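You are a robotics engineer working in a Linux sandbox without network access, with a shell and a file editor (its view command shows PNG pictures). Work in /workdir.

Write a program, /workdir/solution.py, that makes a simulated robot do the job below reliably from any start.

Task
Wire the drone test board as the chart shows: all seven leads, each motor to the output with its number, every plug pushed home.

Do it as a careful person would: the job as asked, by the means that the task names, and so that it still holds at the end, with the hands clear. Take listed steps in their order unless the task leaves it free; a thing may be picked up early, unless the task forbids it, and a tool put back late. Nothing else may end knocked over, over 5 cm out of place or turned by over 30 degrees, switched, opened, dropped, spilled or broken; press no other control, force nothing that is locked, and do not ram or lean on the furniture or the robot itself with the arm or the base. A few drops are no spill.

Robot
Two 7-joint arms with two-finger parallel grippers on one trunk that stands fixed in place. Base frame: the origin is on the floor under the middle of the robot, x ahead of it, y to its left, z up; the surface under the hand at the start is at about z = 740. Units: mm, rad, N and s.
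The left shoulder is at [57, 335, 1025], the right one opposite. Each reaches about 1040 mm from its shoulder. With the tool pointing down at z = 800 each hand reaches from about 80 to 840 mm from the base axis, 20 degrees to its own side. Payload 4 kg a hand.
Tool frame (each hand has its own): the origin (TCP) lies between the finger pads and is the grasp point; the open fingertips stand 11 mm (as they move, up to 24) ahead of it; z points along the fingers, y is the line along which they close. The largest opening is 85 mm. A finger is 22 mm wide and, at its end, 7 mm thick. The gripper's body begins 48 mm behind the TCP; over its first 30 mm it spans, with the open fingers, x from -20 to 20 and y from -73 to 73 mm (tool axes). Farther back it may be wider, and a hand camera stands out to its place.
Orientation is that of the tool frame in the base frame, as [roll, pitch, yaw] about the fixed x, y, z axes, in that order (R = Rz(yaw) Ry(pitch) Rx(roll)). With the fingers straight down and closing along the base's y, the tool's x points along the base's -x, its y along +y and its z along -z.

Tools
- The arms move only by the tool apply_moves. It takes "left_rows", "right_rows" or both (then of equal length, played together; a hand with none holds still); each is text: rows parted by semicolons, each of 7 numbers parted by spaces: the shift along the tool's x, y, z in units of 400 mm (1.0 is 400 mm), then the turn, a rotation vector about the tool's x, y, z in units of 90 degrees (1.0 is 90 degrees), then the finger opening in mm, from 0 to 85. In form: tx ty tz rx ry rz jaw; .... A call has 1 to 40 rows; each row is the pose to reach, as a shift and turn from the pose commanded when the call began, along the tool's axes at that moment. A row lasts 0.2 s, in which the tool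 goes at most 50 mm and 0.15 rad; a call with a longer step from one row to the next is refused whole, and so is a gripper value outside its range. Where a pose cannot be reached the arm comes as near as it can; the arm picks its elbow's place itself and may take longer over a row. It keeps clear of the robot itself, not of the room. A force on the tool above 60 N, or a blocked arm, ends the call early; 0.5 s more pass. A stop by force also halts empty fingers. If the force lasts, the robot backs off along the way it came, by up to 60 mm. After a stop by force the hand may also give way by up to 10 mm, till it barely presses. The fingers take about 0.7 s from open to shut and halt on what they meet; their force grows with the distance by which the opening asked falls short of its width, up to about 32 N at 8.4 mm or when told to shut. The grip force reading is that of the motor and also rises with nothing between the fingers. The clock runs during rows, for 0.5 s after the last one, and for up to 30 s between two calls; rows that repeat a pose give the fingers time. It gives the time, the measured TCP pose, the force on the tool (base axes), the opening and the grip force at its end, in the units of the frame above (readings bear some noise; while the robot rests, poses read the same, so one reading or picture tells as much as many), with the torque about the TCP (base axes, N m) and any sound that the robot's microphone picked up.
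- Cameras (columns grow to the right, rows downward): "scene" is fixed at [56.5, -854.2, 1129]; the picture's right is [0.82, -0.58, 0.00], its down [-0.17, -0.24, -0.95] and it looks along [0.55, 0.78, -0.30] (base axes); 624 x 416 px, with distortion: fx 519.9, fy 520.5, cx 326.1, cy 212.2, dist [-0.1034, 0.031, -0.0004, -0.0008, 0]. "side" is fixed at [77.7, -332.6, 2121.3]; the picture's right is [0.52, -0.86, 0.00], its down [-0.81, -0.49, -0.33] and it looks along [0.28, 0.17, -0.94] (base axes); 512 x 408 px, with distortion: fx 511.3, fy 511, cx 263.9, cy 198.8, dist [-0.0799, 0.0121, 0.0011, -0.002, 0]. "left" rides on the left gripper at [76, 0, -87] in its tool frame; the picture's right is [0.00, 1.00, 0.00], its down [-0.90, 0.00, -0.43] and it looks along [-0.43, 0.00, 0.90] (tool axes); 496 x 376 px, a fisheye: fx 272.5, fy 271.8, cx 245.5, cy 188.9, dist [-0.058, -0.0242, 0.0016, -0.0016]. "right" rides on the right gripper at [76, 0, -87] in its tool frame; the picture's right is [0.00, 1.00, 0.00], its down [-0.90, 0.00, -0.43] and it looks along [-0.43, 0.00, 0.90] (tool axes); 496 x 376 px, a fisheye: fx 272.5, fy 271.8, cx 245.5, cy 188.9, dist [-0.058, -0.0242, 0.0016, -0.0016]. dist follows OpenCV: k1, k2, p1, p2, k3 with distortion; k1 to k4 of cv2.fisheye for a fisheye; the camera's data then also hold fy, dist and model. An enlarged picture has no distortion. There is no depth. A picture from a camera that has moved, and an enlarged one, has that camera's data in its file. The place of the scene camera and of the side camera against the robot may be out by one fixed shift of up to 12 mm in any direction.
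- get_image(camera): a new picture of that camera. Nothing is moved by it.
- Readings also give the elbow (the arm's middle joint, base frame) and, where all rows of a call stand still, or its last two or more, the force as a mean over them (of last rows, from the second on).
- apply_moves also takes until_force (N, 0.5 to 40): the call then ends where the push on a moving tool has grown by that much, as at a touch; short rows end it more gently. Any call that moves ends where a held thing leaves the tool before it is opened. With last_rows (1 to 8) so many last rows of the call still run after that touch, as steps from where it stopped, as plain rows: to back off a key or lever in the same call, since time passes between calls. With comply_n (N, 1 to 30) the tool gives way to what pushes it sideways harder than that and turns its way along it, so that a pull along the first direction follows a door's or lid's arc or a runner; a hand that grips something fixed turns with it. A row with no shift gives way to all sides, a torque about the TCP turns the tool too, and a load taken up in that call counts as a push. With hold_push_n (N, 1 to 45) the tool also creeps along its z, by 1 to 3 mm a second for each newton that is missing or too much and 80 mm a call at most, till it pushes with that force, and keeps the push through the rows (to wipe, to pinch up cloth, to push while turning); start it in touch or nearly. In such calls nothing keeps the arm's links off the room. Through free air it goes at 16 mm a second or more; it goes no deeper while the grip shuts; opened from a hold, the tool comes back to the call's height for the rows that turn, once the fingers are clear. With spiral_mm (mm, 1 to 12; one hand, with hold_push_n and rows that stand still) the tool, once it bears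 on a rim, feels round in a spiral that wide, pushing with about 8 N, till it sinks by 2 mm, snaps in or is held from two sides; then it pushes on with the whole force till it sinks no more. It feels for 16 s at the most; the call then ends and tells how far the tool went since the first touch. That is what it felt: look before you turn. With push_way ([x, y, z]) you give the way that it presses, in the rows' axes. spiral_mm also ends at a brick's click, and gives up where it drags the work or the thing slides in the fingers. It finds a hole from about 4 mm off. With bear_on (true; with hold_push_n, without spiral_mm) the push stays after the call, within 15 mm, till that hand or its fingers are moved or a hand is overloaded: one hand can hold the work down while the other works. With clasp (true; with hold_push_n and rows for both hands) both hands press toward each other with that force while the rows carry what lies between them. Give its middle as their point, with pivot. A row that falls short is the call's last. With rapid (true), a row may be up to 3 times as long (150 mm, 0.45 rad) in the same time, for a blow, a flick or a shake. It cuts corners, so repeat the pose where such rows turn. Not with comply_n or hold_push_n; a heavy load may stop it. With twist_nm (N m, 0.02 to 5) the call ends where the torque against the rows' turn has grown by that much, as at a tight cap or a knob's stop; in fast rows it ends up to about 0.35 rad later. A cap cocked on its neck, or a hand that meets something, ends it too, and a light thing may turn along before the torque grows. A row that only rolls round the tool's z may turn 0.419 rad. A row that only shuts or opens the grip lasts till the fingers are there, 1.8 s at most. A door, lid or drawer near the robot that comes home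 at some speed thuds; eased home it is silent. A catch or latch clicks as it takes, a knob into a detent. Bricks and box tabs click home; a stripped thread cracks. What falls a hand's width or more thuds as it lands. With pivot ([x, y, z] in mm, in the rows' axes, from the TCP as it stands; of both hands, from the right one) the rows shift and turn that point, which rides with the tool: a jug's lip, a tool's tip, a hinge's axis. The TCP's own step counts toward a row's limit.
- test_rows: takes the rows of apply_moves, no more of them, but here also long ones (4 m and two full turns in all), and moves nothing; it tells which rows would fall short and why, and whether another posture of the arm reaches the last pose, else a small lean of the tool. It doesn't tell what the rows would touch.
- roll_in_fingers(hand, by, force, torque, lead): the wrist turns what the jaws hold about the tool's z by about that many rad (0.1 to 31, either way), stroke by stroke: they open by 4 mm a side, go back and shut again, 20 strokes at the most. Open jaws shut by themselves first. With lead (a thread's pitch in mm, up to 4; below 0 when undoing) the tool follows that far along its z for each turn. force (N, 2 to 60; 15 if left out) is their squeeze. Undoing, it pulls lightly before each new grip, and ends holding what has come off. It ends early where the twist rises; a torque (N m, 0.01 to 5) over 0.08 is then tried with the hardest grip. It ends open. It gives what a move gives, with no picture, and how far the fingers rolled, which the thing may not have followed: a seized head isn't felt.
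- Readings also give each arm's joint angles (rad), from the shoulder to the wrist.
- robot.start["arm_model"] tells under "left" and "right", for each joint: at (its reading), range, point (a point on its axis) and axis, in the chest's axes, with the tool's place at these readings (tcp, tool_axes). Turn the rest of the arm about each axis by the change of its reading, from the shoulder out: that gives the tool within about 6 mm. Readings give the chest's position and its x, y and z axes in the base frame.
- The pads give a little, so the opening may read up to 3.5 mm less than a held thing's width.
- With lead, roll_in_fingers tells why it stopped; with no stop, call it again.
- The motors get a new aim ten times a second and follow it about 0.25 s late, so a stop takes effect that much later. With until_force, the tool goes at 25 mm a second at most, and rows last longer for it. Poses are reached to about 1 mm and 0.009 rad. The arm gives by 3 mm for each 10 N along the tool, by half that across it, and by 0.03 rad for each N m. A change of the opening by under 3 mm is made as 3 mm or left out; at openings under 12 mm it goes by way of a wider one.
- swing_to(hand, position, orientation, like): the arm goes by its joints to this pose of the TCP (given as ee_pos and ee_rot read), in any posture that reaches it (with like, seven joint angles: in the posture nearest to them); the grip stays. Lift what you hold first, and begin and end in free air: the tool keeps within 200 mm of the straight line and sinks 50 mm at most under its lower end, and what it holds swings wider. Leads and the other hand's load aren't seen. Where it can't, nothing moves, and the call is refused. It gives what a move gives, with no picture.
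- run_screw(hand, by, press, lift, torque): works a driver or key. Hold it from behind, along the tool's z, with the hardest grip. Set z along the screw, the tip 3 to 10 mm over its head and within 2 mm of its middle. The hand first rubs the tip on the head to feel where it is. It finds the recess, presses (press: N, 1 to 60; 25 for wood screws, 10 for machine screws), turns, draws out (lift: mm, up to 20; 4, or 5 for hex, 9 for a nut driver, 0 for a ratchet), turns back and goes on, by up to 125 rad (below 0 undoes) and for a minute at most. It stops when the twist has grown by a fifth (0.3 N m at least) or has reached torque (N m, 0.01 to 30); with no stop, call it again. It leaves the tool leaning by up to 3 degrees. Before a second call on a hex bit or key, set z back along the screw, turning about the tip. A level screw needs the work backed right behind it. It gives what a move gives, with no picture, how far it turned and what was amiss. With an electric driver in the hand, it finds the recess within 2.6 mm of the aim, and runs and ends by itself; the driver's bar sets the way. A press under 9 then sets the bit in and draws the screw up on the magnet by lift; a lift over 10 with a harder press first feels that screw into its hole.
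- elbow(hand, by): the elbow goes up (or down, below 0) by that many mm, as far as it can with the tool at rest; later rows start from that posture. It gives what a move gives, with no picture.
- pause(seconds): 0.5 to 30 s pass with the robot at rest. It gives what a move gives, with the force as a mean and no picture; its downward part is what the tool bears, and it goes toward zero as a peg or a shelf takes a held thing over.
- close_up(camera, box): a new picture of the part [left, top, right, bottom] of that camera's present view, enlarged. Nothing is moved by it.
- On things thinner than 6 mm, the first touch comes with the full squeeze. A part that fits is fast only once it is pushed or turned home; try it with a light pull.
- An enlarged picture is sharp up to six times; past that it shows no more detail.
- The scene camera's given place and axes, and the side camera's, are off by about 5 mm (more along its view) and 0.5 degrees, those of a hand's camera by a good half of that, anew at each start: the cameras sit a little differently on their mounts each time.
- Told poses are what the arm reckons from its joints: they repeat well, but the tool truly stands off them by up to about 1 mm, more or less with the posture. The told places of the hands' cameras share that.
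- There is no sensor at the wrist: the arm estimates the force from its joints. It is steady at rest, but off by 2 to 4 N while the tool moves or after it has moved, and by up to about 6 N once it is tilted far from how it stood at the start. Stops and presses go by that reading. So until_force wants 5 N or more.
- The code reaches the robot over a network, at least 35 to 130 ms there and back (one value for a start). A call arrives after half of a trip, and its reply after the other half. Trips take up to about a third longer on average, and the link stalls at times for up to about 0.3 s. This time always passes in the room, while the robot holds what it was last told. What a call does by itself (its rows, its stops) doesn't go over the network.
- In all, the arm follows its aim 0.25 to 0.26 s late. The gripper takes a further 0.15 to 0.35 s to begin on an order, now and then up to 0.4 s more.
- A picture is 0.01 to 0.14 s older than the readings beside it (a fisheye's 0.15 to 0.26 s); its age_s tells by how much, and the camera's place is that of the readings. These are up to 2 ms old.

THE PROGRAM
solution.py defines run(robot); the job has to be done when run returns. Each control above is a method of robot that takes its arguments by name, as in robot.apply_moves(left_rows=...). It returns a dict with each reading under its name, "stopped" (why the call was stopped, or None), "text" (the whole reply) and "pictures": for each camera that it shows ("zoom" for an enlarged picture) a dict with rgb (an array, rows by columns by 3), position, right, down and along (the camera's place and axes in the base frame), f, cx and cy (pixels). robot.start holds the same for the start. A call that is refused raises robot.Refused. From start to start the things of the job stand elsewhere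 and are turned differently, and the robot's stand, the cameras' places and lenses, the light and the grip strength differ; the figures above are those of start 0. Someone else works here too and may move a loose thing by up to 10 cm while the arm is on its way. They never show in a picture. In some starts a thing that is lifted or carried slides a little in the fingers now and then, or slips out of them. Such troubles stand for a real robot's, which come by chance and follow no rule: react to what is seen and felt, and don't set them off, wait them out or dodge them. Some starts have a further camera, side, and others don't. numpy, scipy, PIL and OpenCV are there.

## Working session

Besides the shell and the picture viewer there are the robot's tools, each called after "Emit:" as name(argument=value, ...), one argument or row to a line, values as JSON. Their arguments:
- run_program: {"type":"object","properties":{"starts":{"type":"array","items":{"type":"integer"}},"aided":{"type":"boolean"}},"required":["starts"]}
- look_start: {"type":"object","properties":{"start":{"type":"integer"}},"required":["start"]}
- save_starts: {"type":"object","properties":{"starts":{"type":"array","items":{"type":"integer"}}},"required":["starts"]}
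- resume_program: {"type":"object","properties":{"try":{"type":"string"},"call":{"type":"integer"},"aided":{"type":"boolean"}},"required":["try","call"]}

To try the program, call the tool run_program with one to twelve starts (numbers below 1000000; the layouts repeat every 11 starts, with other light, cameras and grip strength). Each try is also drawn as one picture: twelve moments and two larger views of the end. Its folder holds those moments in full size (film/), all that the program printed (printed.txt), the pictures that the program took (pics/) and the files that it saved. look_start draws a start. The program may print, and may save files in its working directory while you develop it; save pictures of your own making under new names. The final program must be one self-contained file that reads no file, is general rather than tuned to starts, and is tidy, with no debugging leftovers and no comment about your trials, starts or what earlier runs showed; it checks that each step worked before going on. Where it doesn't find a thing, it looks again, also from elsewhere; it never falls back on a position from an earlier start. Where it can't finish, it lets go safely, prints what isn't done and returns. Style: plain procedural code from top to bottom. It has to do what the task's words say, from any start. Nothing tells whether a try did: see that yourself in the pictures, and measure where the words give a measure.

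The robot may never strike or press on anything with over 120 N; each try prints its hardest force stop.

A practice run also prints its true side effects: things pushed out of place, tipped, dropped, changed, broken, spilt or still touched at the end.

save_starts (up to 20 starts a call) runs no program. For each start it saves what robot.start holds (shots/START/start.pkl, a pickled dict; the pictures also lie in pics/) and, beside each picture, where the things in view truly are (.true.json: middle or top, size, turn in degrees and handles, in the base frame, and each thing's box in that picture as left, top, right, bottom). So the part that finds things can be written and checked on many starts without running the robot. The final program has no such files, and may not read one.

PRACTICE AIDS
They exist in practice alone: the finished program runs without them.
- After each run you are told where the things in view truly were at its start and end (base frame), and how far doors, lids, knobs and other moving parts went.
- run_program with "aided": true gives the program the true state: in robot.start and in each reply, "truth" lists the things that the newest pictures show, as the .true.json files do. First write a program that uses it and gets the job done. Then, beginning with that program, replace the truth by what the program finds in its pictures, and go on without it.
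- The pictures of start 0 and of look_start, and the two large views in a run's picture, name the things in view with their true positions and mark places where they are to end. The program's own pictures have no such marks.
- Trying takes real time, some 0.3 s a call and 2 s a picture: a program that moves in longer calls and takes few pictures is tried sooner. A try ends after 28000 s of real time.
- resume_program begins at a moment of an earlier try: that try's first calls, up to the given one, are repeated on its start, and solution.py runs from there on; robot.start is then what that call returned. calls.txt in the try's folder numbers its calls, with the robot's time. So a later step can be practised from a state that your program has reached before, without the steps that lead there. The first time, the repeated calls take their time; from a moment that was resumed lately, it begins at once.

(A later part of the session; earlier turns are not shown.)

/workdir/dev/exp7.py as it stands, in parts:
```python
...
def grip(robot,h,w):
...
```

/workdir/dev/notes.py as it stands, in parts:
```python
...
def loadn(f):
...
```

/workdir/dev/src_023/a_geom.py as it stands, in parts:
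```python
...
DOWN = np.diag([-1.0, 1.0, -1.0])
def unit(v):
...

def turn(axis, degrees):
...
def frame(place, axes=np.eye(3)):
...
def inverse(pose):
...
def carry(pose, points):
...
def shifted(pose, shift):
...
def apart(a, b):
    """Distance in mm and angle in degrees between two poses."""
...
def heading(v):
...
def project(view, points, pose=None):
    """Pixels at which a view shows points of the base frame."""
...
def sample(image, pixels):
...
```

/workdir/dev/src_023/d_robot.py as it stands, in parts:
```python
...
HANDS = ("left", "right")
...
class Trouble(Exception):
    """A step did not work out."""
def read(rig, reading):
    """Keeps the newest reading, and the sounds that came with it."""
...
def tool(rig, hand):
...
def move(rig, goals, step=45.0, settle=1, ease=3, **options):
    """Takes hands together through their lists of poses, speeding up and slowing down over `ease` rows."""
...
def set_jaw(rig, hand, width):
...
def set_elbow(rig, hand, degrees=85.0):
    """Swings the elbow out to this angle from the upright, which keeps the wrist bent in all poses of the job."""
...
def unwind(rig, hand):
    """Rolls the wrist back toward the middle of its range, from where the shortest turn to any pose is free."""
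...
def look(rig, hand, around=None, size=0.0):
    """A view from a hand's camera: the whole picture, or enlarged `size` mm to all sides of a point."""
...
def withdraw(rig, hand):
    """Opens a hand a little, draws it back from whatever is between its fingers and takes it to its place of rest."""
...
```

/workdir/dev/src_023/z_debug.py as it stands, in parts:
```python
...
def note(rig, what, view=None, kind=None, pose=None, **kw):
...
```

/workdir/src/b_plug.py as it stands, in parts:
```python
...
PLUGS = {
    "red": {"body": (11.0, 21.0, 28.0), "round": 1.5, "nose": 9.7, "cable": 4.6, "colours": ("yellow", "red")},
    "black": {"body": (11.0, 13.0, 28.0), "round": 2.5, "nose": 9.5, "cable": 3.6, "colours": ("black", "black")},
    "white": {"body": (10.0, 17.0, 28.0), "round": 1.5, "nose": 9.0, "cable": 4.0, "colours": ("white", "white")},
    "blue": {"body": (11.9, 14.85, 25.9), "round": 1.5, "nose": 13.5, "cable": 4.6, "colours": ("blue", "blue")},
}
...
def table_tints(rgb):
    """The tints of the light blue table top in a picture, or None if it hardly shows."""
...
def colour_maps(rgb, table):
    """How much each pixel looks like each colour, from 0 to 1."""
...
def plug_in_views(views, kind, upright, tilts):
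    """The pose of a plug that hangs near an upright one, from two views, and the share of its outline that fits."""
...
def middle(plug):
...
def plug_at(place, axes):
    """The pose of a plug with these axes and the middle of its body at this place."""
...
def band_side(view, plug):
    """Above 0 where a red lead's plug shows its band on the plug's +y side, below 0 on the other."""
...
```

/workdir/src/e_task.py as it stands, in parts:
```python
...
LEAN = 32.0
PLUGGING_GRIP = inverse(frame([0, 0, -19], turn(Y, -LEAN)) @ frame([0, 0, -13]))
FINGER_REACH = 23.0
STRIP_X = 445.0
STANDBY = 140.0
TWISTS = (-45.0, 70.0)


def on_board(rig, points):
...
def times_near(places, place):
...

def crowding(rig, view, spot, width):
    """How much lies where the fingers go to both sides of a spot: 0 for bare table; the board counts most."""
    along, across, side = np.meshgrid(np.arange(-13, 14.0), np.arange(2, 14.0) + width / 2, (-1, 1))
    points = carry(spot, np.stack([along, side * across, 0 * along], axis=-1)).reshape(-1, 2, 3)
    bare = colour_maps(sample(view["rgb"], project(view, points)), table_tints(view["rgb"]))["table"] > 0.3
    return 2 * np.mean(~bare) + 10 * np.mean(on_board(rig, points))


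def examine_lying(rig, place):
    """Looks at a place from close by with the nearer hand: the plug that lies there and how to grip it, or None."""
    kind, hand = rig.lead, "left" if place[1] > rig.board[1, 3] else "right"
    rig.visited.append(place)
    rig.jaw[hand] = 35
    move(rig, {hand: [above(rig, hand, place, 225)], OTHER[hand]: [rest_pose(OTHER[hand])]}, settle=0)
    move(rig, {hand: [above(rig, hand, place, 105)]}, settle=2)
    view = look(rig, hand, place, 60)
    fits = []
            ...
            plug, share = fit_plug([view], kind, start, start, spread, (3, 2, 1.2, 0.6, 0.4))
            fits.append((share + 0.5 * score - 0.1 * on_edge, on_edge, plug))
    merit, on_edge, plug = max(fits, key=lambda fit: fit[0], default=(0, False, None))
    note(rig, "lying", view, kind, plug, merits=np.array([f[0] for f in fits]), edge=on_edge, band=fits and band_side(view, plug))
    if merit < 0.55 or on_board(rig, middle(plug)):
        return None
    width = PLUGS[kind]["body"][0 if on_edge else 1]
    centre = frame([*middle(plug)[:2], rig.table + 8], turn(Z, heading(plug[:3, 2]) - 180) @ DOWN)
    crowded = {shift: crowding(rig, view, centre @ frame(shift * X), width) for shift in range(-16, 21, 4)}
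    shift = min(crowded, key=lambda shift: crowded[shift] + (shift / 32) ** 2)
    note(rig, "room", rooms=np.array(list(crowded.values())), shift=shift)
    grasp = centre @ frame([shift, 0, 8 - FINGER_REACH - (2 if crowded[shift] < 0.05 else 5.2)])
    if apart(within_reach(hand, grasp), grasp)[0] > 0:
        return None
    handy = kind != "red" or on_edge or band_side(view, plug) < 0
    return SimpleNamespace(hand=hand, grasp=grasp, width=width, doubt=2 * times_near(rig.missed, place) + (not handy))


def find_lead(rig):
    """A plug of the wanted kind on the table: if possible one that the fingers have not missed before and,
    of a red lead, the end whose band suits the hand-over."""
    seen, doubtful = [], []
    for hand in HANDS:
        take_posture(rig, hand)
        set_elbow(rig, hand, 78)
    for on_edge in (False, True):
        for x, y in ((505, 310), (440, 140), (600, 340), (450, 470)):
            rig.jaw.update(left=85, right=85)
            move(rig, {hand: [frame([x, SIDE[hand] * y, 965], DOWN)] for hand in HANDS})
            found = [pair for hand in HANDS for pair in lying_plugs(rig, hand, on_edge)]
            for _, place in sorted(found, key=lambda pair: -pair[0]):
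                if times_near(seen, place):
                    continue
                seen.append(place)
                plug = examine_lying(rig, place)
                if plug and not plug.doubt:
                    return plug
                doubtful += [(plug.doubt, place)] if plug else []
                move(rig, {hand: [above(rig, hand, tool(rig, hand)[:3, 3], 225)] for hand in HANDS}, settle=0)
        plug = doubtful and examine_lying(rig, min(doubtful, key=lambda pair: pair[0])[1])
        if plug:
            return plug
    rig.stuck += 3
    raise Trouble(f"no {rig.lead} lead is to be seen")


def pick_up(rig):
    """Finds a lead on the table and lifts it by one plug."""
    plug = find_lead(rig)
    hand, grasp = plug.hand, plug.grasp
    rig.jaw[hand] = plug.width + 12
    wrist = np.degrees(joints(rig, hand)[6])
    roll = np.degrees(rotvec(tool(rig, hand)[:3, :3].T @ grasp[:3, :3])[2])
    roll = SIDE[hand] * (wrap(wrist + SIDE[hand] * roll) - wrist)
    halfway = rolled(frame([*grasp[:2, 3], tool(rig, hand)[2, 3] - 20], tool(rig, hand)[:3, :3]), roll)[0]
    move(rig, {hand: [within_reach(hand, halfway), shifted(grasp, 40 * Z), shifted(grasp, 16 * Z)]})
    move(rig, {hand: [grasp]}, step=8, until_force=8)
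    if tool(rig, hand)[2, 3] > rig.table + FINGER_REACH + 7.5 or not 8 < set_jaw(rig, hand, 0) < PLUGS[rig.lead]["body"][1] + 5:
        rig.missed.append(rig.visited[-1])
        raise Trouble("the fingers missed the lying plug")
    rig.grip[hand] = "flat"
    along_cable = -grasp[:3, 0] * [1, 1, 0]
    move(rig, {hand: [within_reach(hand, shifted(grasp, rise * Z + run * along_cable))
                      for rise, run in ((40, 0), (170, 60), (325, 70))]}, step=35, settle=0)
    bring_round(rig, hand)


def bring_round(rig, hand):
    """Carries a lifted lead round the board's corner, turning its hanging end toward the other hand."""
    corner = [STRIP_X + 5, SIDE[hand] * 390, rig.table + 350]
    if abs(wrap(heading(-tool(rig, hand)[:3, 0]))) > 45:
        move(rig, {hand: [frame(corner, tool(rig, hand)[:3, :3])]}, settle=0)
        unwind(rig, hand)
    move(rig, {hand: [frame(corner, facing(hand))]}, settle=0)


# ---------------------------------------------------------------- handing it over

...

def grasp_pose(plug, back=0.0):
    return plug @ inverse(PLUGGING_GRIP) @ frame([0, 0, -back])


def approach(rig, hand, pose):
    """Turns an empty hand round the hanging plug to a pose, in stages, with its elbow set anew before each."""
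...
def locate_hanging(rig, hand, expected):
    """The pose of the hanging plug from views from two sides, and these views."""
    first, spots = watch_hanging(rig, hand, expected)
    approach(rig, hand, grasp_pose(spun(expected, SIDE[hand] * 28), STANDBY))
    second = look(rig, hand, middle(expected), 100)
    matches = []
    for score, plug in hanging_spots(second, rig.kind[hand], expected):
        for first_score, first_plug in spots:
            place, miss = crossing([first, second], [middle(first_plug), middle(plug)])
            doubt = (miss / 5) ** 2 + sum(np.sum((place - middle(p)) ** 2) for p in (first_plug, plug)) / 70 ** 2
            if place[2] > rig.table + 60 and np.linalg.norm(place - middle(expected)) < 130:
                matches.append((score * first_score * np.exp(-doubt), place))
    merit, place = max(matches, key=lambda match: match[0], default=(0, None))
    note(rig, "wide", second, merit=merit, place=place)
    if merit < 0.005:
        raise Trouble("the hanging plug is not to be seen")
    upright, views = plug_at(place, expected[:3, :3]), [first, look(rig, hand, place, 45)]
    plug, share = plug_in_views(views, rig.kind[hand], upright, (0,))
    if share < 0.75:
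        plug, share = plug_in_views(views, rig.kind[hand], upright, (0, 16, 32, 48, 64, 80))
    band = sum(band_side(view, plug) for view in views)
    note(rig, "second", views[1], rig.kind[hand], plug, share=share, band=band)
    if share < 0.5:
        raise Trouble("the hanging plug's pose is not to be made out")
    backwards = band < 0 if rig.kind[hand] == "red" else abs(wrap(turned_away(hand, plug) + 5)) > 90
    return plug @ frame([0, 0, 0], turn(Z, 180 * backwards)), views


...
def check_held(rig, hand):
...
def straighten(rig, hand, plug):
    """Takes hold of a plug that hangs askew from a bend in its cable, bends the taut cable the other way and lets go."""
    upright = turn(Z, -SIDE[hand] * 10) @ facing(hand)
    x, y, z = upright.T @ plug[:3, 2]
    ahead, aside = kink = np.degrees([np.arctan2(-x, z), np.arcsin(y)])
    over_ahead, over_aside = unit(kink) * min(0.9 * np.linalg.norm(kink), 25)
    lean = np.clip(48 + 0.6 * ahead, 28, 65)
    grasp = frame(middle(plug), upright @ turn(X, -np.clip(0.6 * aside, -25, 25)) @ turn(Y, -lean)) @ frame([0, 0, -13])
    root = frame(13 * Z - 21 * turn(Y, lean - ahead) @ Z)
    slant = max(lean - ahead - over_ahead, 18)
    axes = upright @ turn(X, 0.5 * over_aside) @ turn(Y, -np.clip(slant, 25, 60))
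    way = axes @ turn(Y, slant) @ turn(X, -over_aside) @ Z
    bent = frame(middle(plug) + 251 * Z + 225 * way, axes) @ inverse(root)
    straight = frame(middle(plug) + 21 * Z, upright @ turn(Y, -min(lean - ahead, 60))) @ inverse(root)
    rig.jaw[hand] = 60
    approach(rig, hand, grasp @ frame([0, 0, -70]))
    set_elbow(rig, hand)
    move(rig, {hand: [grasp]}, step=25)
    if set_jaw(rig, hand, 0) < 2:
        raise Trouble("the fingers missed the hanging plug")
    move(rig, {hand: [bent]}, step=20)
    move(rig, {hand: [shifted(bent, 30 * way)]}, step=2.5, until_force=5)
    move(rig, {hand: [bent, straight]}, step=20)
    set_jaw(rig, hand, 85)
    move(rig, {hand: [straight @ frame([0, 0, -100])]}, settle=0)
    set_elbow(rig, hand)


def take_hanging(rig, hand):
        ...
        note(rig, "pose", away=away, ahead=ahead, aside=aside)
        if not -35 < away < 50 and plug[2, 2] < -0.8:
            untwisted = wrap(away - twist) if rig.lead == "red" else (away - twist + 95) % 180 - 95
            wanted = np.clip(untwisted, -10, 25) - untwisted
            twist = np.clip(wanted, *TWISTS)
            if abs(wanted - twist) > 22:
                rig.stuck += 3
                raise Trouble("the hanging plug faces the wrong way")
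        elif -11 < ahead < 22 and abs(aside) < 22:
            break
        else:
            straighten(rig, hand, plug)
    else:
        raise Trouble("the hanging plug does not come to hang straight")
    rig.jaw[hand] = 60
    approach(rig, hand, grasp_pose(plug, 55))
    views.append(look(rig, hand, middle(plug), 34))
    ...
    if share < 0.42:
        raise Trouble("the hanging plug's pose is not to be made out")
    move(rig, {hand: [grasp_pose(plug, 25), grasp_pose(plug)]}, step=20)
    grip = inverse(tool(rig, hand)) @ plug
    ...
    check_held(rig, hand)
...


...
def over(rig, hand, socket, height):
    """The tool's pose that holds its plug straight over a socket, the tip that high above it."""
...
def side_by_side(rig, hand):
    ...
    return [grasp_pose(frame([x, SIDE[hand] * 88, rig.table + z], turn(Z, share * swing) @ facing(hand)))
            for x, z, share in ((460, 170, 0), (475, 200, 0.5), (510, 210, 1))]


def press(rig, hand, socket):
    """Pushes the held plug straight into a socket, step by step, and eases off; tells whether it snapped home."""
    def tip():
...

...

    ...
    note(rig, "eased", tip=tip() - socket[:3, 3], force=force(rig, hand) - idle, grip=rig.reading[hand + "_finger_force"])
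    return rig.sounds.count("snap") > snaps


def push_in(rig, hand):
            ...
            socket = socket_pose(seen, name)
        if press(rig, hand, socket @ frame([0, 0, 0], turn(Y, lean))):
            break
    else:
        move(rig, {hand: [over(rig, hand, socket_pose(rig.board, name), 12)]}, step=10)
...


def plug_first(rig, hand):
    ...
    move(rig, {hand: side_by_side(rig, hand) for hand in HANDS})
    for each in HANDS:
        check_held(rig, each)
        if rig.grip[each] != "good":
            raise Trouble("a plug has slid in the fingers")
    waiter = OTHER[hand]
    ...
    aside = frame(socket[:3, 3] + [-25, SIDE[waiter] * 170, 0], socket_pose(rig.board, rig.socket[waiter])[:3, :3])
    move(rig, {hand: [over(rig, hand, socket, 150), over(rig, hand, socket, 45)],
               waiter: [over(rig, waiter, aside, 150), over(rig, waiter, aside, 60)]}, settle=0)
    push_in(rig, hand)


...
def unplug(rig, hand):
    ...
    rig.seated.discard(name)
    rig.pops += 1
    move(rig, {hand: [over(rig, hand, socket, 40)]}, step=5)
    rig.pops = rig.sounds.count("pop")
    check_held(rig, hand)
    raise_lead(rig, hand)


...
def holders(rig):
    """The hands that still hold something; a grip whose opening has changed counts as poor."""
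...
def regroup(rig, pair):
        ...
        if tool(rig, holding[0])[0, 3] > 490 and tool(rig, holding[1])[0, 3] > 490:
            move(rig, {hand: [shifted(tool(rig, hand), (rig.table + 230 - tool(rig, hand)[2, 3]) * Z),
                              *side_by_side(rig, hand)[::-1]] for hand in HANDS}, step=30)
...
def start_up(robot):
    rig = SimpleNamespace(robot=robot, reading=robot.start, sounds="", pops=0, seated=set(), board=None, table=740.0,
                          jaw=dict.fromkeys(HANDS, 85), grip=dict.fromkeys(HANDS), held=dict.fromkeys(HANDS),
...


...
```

View /workdir/v/a.png

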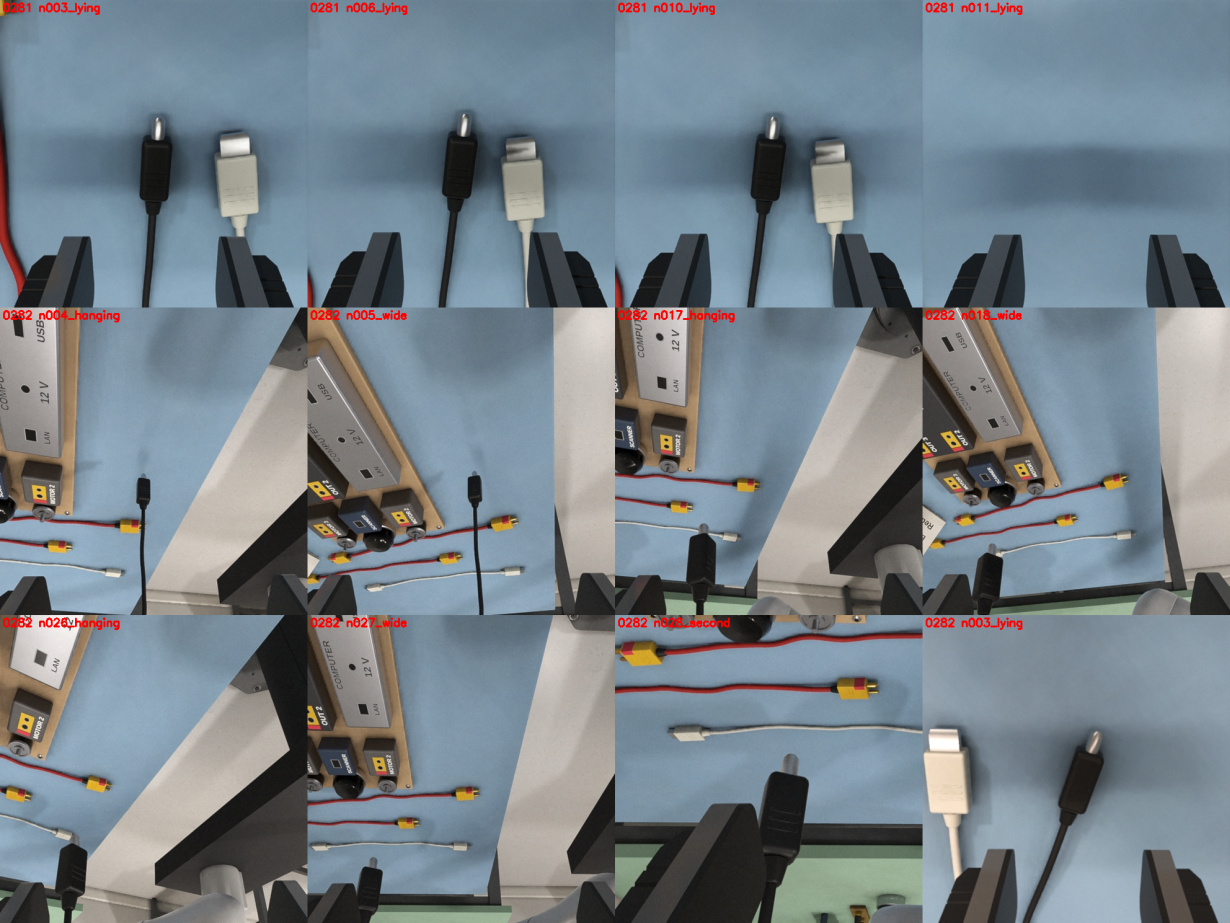

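```bash
cd /workdir; python3 - <<'E'
def sub(f,a,b,n=1):
    s=open(f).read(); assert s.count(a)==n,(f,a,s.count(a)); open(f,'w').write(s.replace(a,b))
T='src/e_task.py'
# ---- grasp search
s=open(T).read()
a=s.index('def crowding'); b=s.index('def examine_lying')
s=s[:a]+'''def crowding(rig, view, spot, width):
    """How much lies where the open fingers go to both sides of a spot: 0 for bare table. The board counts
    most, and so does a spot at which the fingers have missed before."""
    along, across, side = np.meshgrid(np.arange(-13, 14.0), np.arange(5, 15.0) + width / 2, (-1, 1))
    points = carry(spot, np.stack([along, side * across, 0 * along], axis=-1)).reshape(-1, 2, 3)
    bare = colour_maps(sample(view["rgb"], project(view, points)), table_tints(view["rgb"]))["table"] > 0.3
    tried = sum(np.exp(-np.sum((inverse(spot) @ grasp)[:2, 3] ** 2 / [150, 25])) for grasp in rig.missed)
    return 2 * np.mean(~bare) + 10 * np.mean(on_board(rig, points)) + tried


'''+s[b:]
open(T,'w').write(s)
sub(T,'''    crowded = {shift: crowding(rig, view, centre @ frame(shift * X), width) for shift in range(-16, 21, 4)}
    shift = min(crowded, key=lambda shift: crowded[shift] + (shift / 32) ** 2)
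    note(rig, "room", rooms=np.array(list(crowded.values())), shift=shift)
    grasp = centre @ frame([shift, 0, 8 - FINGER_REACH - (2 if crowded[shift] < 0.05 else 5.2)])
''','''    crowded = {(x, y): crowding(rig, view, centre @ frame([x, y, 0]), width) for x in range(-16, 21, 4) for y in (-4, 0, 4)}
    x, y = min(crowded, key=lambda shift: crowded[shift] + (shift[0] / 32) ** 2 + (shift[1] / 14) ** 2)
    note(rig, "room", crowded=crowded[x, y], shift=(x, y))
    grasp = centre @ frame([x, y, 8 - FINGER_REACH - (2 if crowded[x, y] < 0.05 else 5.2)])
''')
sub(T,'''    return SimpleNamespace(hand=hand, grasp=grasp, width=width, doubt=2 * times_near(rig.missed, place) + (not handy))
''','''    misses = sum(apart(grasp, other)[0] < 40 for other in rig.missed)
    return SimpleNamespace(hand=hand, grasp=grasp, width=width, doubt=2 * (misses // 3) + (not handy))
''')
sub(T,'rig.missed.append(rig.visited[-1])','rig.missed.append(grasp)')
sub(T,'if possible one that the fingers have not missed before and,','if possible one that the fingers have not kept missing and,')
# ---- wrist roll
sub(T,'''        move(rig, {hand: [frame(corner, tool(rig, hand)[:3, :3])]}, settle=0)
        unwind(rig, hand)
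''','''        move(rig, {hand: [frame(corner, tool(rig, hand)[:3, :3])]}, settle=0)
        set_elbow(rig, hand, 80)
        unwind(rig, hand)
        move(rig, {hand: [frame(corner, DOWN)]}, settle=0)
        set_elbow(rig, hand, 80)
''')
# ---- several matches
s=open(T).read()
a=s.index('    merit, place = max(matches'); b=s.index('    backwards = ')
s=s[:a]+'''    tried = []
    for merit, place in sorted(matches, key=lambda match: -match[0]):
        if merit < 0.005 or len(tried) == 3 or times_near(tried, place):
            continue
        tried.append(place)
        note(rig, "wide", second, merit=merit, place=place)
        upright, views = plug_at(place, expected[:3, :3]), [first, look(rig, hand, place, 45)]
        plug, share = plug_in_views(views, rig.kind[hand], upright, (0,))
        if share < 0.75:
            plug, share = plug_in_views(views, rig.kind[hand], upright, (0, 16, 32, 48, 64, 80))
        note(rig, "second", views[1], rig.kind[hand], plug, share=share)
        if share > 0.5:
            break
    else:
        note(rig, "unseen", second)
        raise Trouble("the hanging plug is not to be made out")
    band = sum(band_side(view, plug) for view in views)
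'''+s[b:]
open(T,'w').write(s)
# ---- wider direct takes
sub(T,'''def grasp_pose(plug, back=0.0):
    return plug @ inverse(PLUGGING_GRIP) @ frame([0, 0, -back])
''','''def grasp_pose(plug, back=0.0, lean=LEAN):
    """The tool's pose that has a plug in the plugging grip, or stands so far back from that."""
    return plug @ frame([0, 0, -19], turn(Y, -lean)) @ frame([0, 0, -13 - back])
''')
sub(T,'elif -11 < ahead < 22 and abs(aside) < 22:','elif -21 < ahead < 28 and abs(aside) < 22:')
sub(T,'''    rig.jaw[hand] = 60
    approach(rig, hand, grasp_pose(plug, 55))
''','''    rig.jaw[hand] = 60
    lean = LEAN + np.clip(ahead, -11, 22) - ahead
    approach(rig, hand, grasp_pose(plug, 55, lean))
''')
sub(T,'[grasp_pose(plug, 25), grasp_pose(plug)]','[grasp_pose(plug, 25, lean), grasp_pose(plug, 0, lean)]')
sub(T,'unit(kink) * min(0.9 * np.linalg.norm(kink), 25)','unit(kink) * min(12 + 0.8 * np.linalg.norm(kink), 38)')
# ---- heights
sub(T,'((460, 170, 0), (475, 200, 0.5), (510, 210, 1))','((460, 170, 0), (475, 210, 0.5), (510, 240, 1))')
sub(T,'''    for each in HANDS:
        check_held(rig, each)
''','''    for each in HANDS:
        set_elbow(rig, each, 75)
        check_held(rig, each)
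''')
sub(T,'''    move(rig, {hand: [over(rig, hand, socket, 150), over(rig, hand, socket, 45)],
               waiter: [over(rig, waiter, aside, 150), over(rig, waiter, aside, 60)]}, settle=0)
''','''    move(rig, {hand: [over(rig, hand, socket, OVER_LEADS)], waiter: [over(rig, waiter, aside, OVER_LEADS)]}, settle=0)
    move(rig, {hand: [over(rig, hand, socket, 45)], waiter: [over(rig, waiter, aside, 60)]}, settle=0)
''')
sub(T,'STANDBY = 140.0\n','STANDBY = 140.0\nOVER_LEADS = 190.0\n')
sub(T,'(rig.table + 230 - tool(rig, hand)[2, 3])','(rig.table + 275 - tool(rig, hand)[2, 3])')
# ---- depth
sub(T,'''and eases off; tells whether it snapped home."""''','''and eases off. Tells whether it snapped, and the gap left."""''')
sub(T,'''    return rig.sounds.count("snap") > snaps

''','''    return rig.sounds.count("snap") > snaps, (tool(rig, hand) @ rig.held[hand])[2, 3] - socket[2, 3]


def pull_out(rig, hand):
    """Draws the held plug straight out of its socket."""
    pops = rig.sounds.count("pop")
    move(rig, {hand: [shifted(tool(rig, hand), 50 * Z)]}, step=5)
    rig.pops += min(rig.sounds.count("pop") - pops, 1)

''')
sub(T,'''        if press(rig, hand, socket @ frame([0, 0, 0], turn(Y, lean))):
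            break
''','''        snapped, gap = press(rig, hand, socket @ frame([0, 0, 0], turn(Y, lean)))
        if snapped and gap > 2.1 and rig.redone.count(name) < 2:
            rig.redone.append(name)
            pull_out(rig, hand)
            raise Trouble(f"something keeps the plug {gap:.0f} mm off {name}")
        if snapped:
            break
''')
sub(T,'''    rig.pops += 1
    move(rig, {hand: [over(rig, hand, socket, 40)]}, step=5)
    rig.pops = rig.sounds.count("pop")
''','''    pull_out(rig, hand)
''')
sub(T,'pops=0, seated=set(),','pops=0, seated=set(), redone=[],')
sub(T,'''    for hand in HANDS:
        rig.grip[hand] = None
        set_jaw(rig, hand, 60)
''','''    for hand in holders(rig):
        with suppress(Trouble):
            low = frame([STRIP_X + 30, tool(rig, hand)[1, 3], rig.table + 90], tool(rig, hand)[:3, :3])
            move(rig, {hand: [low]}, step=20, until_force=10)
        with suppress(Trouble):
            withdraw(rig, hand)
''')
E
cat > dev/room.py <<'E'
exec(open('/workdir/dev/notes.py').read().split("if __name__")[0]); exec(open('/workdir/src/d_robot.py').read()); exec(open('/workdir/src/e_task.py').read())
for f in sorted(sum((glob.glob('/workdir/runs/%s*_lying.pkl'%r) for r in sys.argv[1:]),[])):
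    d=loadn(f); plug=d['pose']
    if plug is None: continue
    width=PLUGS[d['kind']]['body'][0 if d['kw']['edge'] else 1]; rig=SimpleNamespace(board=d['board'],missed=[])
    centre = frame([*middle(plug)[:2], d['table'] + 8], turn(Z, heading(plug[:3, 2]) - 180) @ DOWN); out=[]; t=time.time()
    for k in range(3):
        crowded = {(x, y): crowding(rig, d['view'], centre @ frame([x, y, 0]), width) for x in range(-16, 21, 4) for y in (-4, 0, 4)}
        x, y = min(crowded, key=lambda shift: crowded[shift] + (shift[0] / 32) ** 2 + (shift[1] / 14) ** 2)
        rig.missed.append(centre @ frame([x, y, -17])); out.append((x,y,round(float(crowded[x,y]),2)))
    print(f[14:-10],d['kind'],np.round(middle(plug)[:2]),out,round(time.time()-t,1))
E
python3 dev/room.py 028_start1/n00[36] 018_start2/n021 023_start4/n06[58] 023_start6/n042 023_start7/n0[24][24] 023_start8/n003 018_start3/n074 023_start5/n0 020_start7/n027
```

```text
018_start2/n021 red [ 522. -272.] [(20, -4, 0.08), (20, 4, 0.67), (20, -4, 1.16)] 0.1
018_start3/n074 red [527. 253.] [(-4, 4, 0.01), (12, 4, 0.34), (-16, 0, 0.33)] 0.1
020_start7/n027 red [ 451. -224.] [(0, 0, 0.0), (16, 0, 0.18), (-16, 0, 0.18)] 0.1
023_start4/n065 red [ 510. -264.] [(16, 0, 0.03), (16, -4, 0.59), (16, 4, 0.72)] 0.1
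023_start4/n068 red [405. 186.] [(0, 0, 0.0), (-12, 4, 0.2), (16, 4, 0.1)] 0.1
023_start5/n003 red [ 536. -376.] [(0, 0, 0.0), (-12, 4, 0.2), (12, -4, 0.2)] 0.1
023_start5/n023 red [ 490. -307.] [(0, 0, 0.0), (12, 4, 0.2), (-12, -4, 0.2)] 0.1
023_start5/n042 black [410. 281.] [(0, 0, 0.0), (-12, 4, 0.2), (12, -4, 0.2)] 0.1
023_start5/n061 red [504. 270.] [(0, 0, 0.0), (12, 4, 0.2), (-12, -4, 0.2)] 0.1
023_start5/n080 red [432. 174.] [(0, 0, 0.0), (12, -4, 0.2), (-12, 4, 0.2)] 0.1
023_start5/n099 white [496. 341.] [(0, 0, 0.0), (-12, -4, 0.2), (12, 4, 0.2)] 0.1
023_start6/n042 black [518. 273.] [(-8, 4, 0.21), (12, -4, 0.15), (-8, -4, 0.63)] 0.1
023_start7/n022 red [ 522. -280.] [(0, -4, 0.0), (-16, 0, 0.1), (16, 0, 0.21)] 0.1
023_start7/n044 black [528. 287.] [(-8, -4, 0.13), (8, 4, 0.31), (12, -4, 0.51)] 0.1
023_start8/n003 red [ 529. -289.] [(4, -4, 0.05), (20, 0, 0.21), (-12, -4, 0.4)] 0.1
028_start1/n003 black [537. 317.] [(0, 0, 0.0), (12, -4, 0.2), (-12, 4, 0.2)] 0.1
028_start1/n006 black [534. 327.] [(-8, 0, 0.11), (8, -4, 0.24), (-16, -4, 0.38)] 0.1
```

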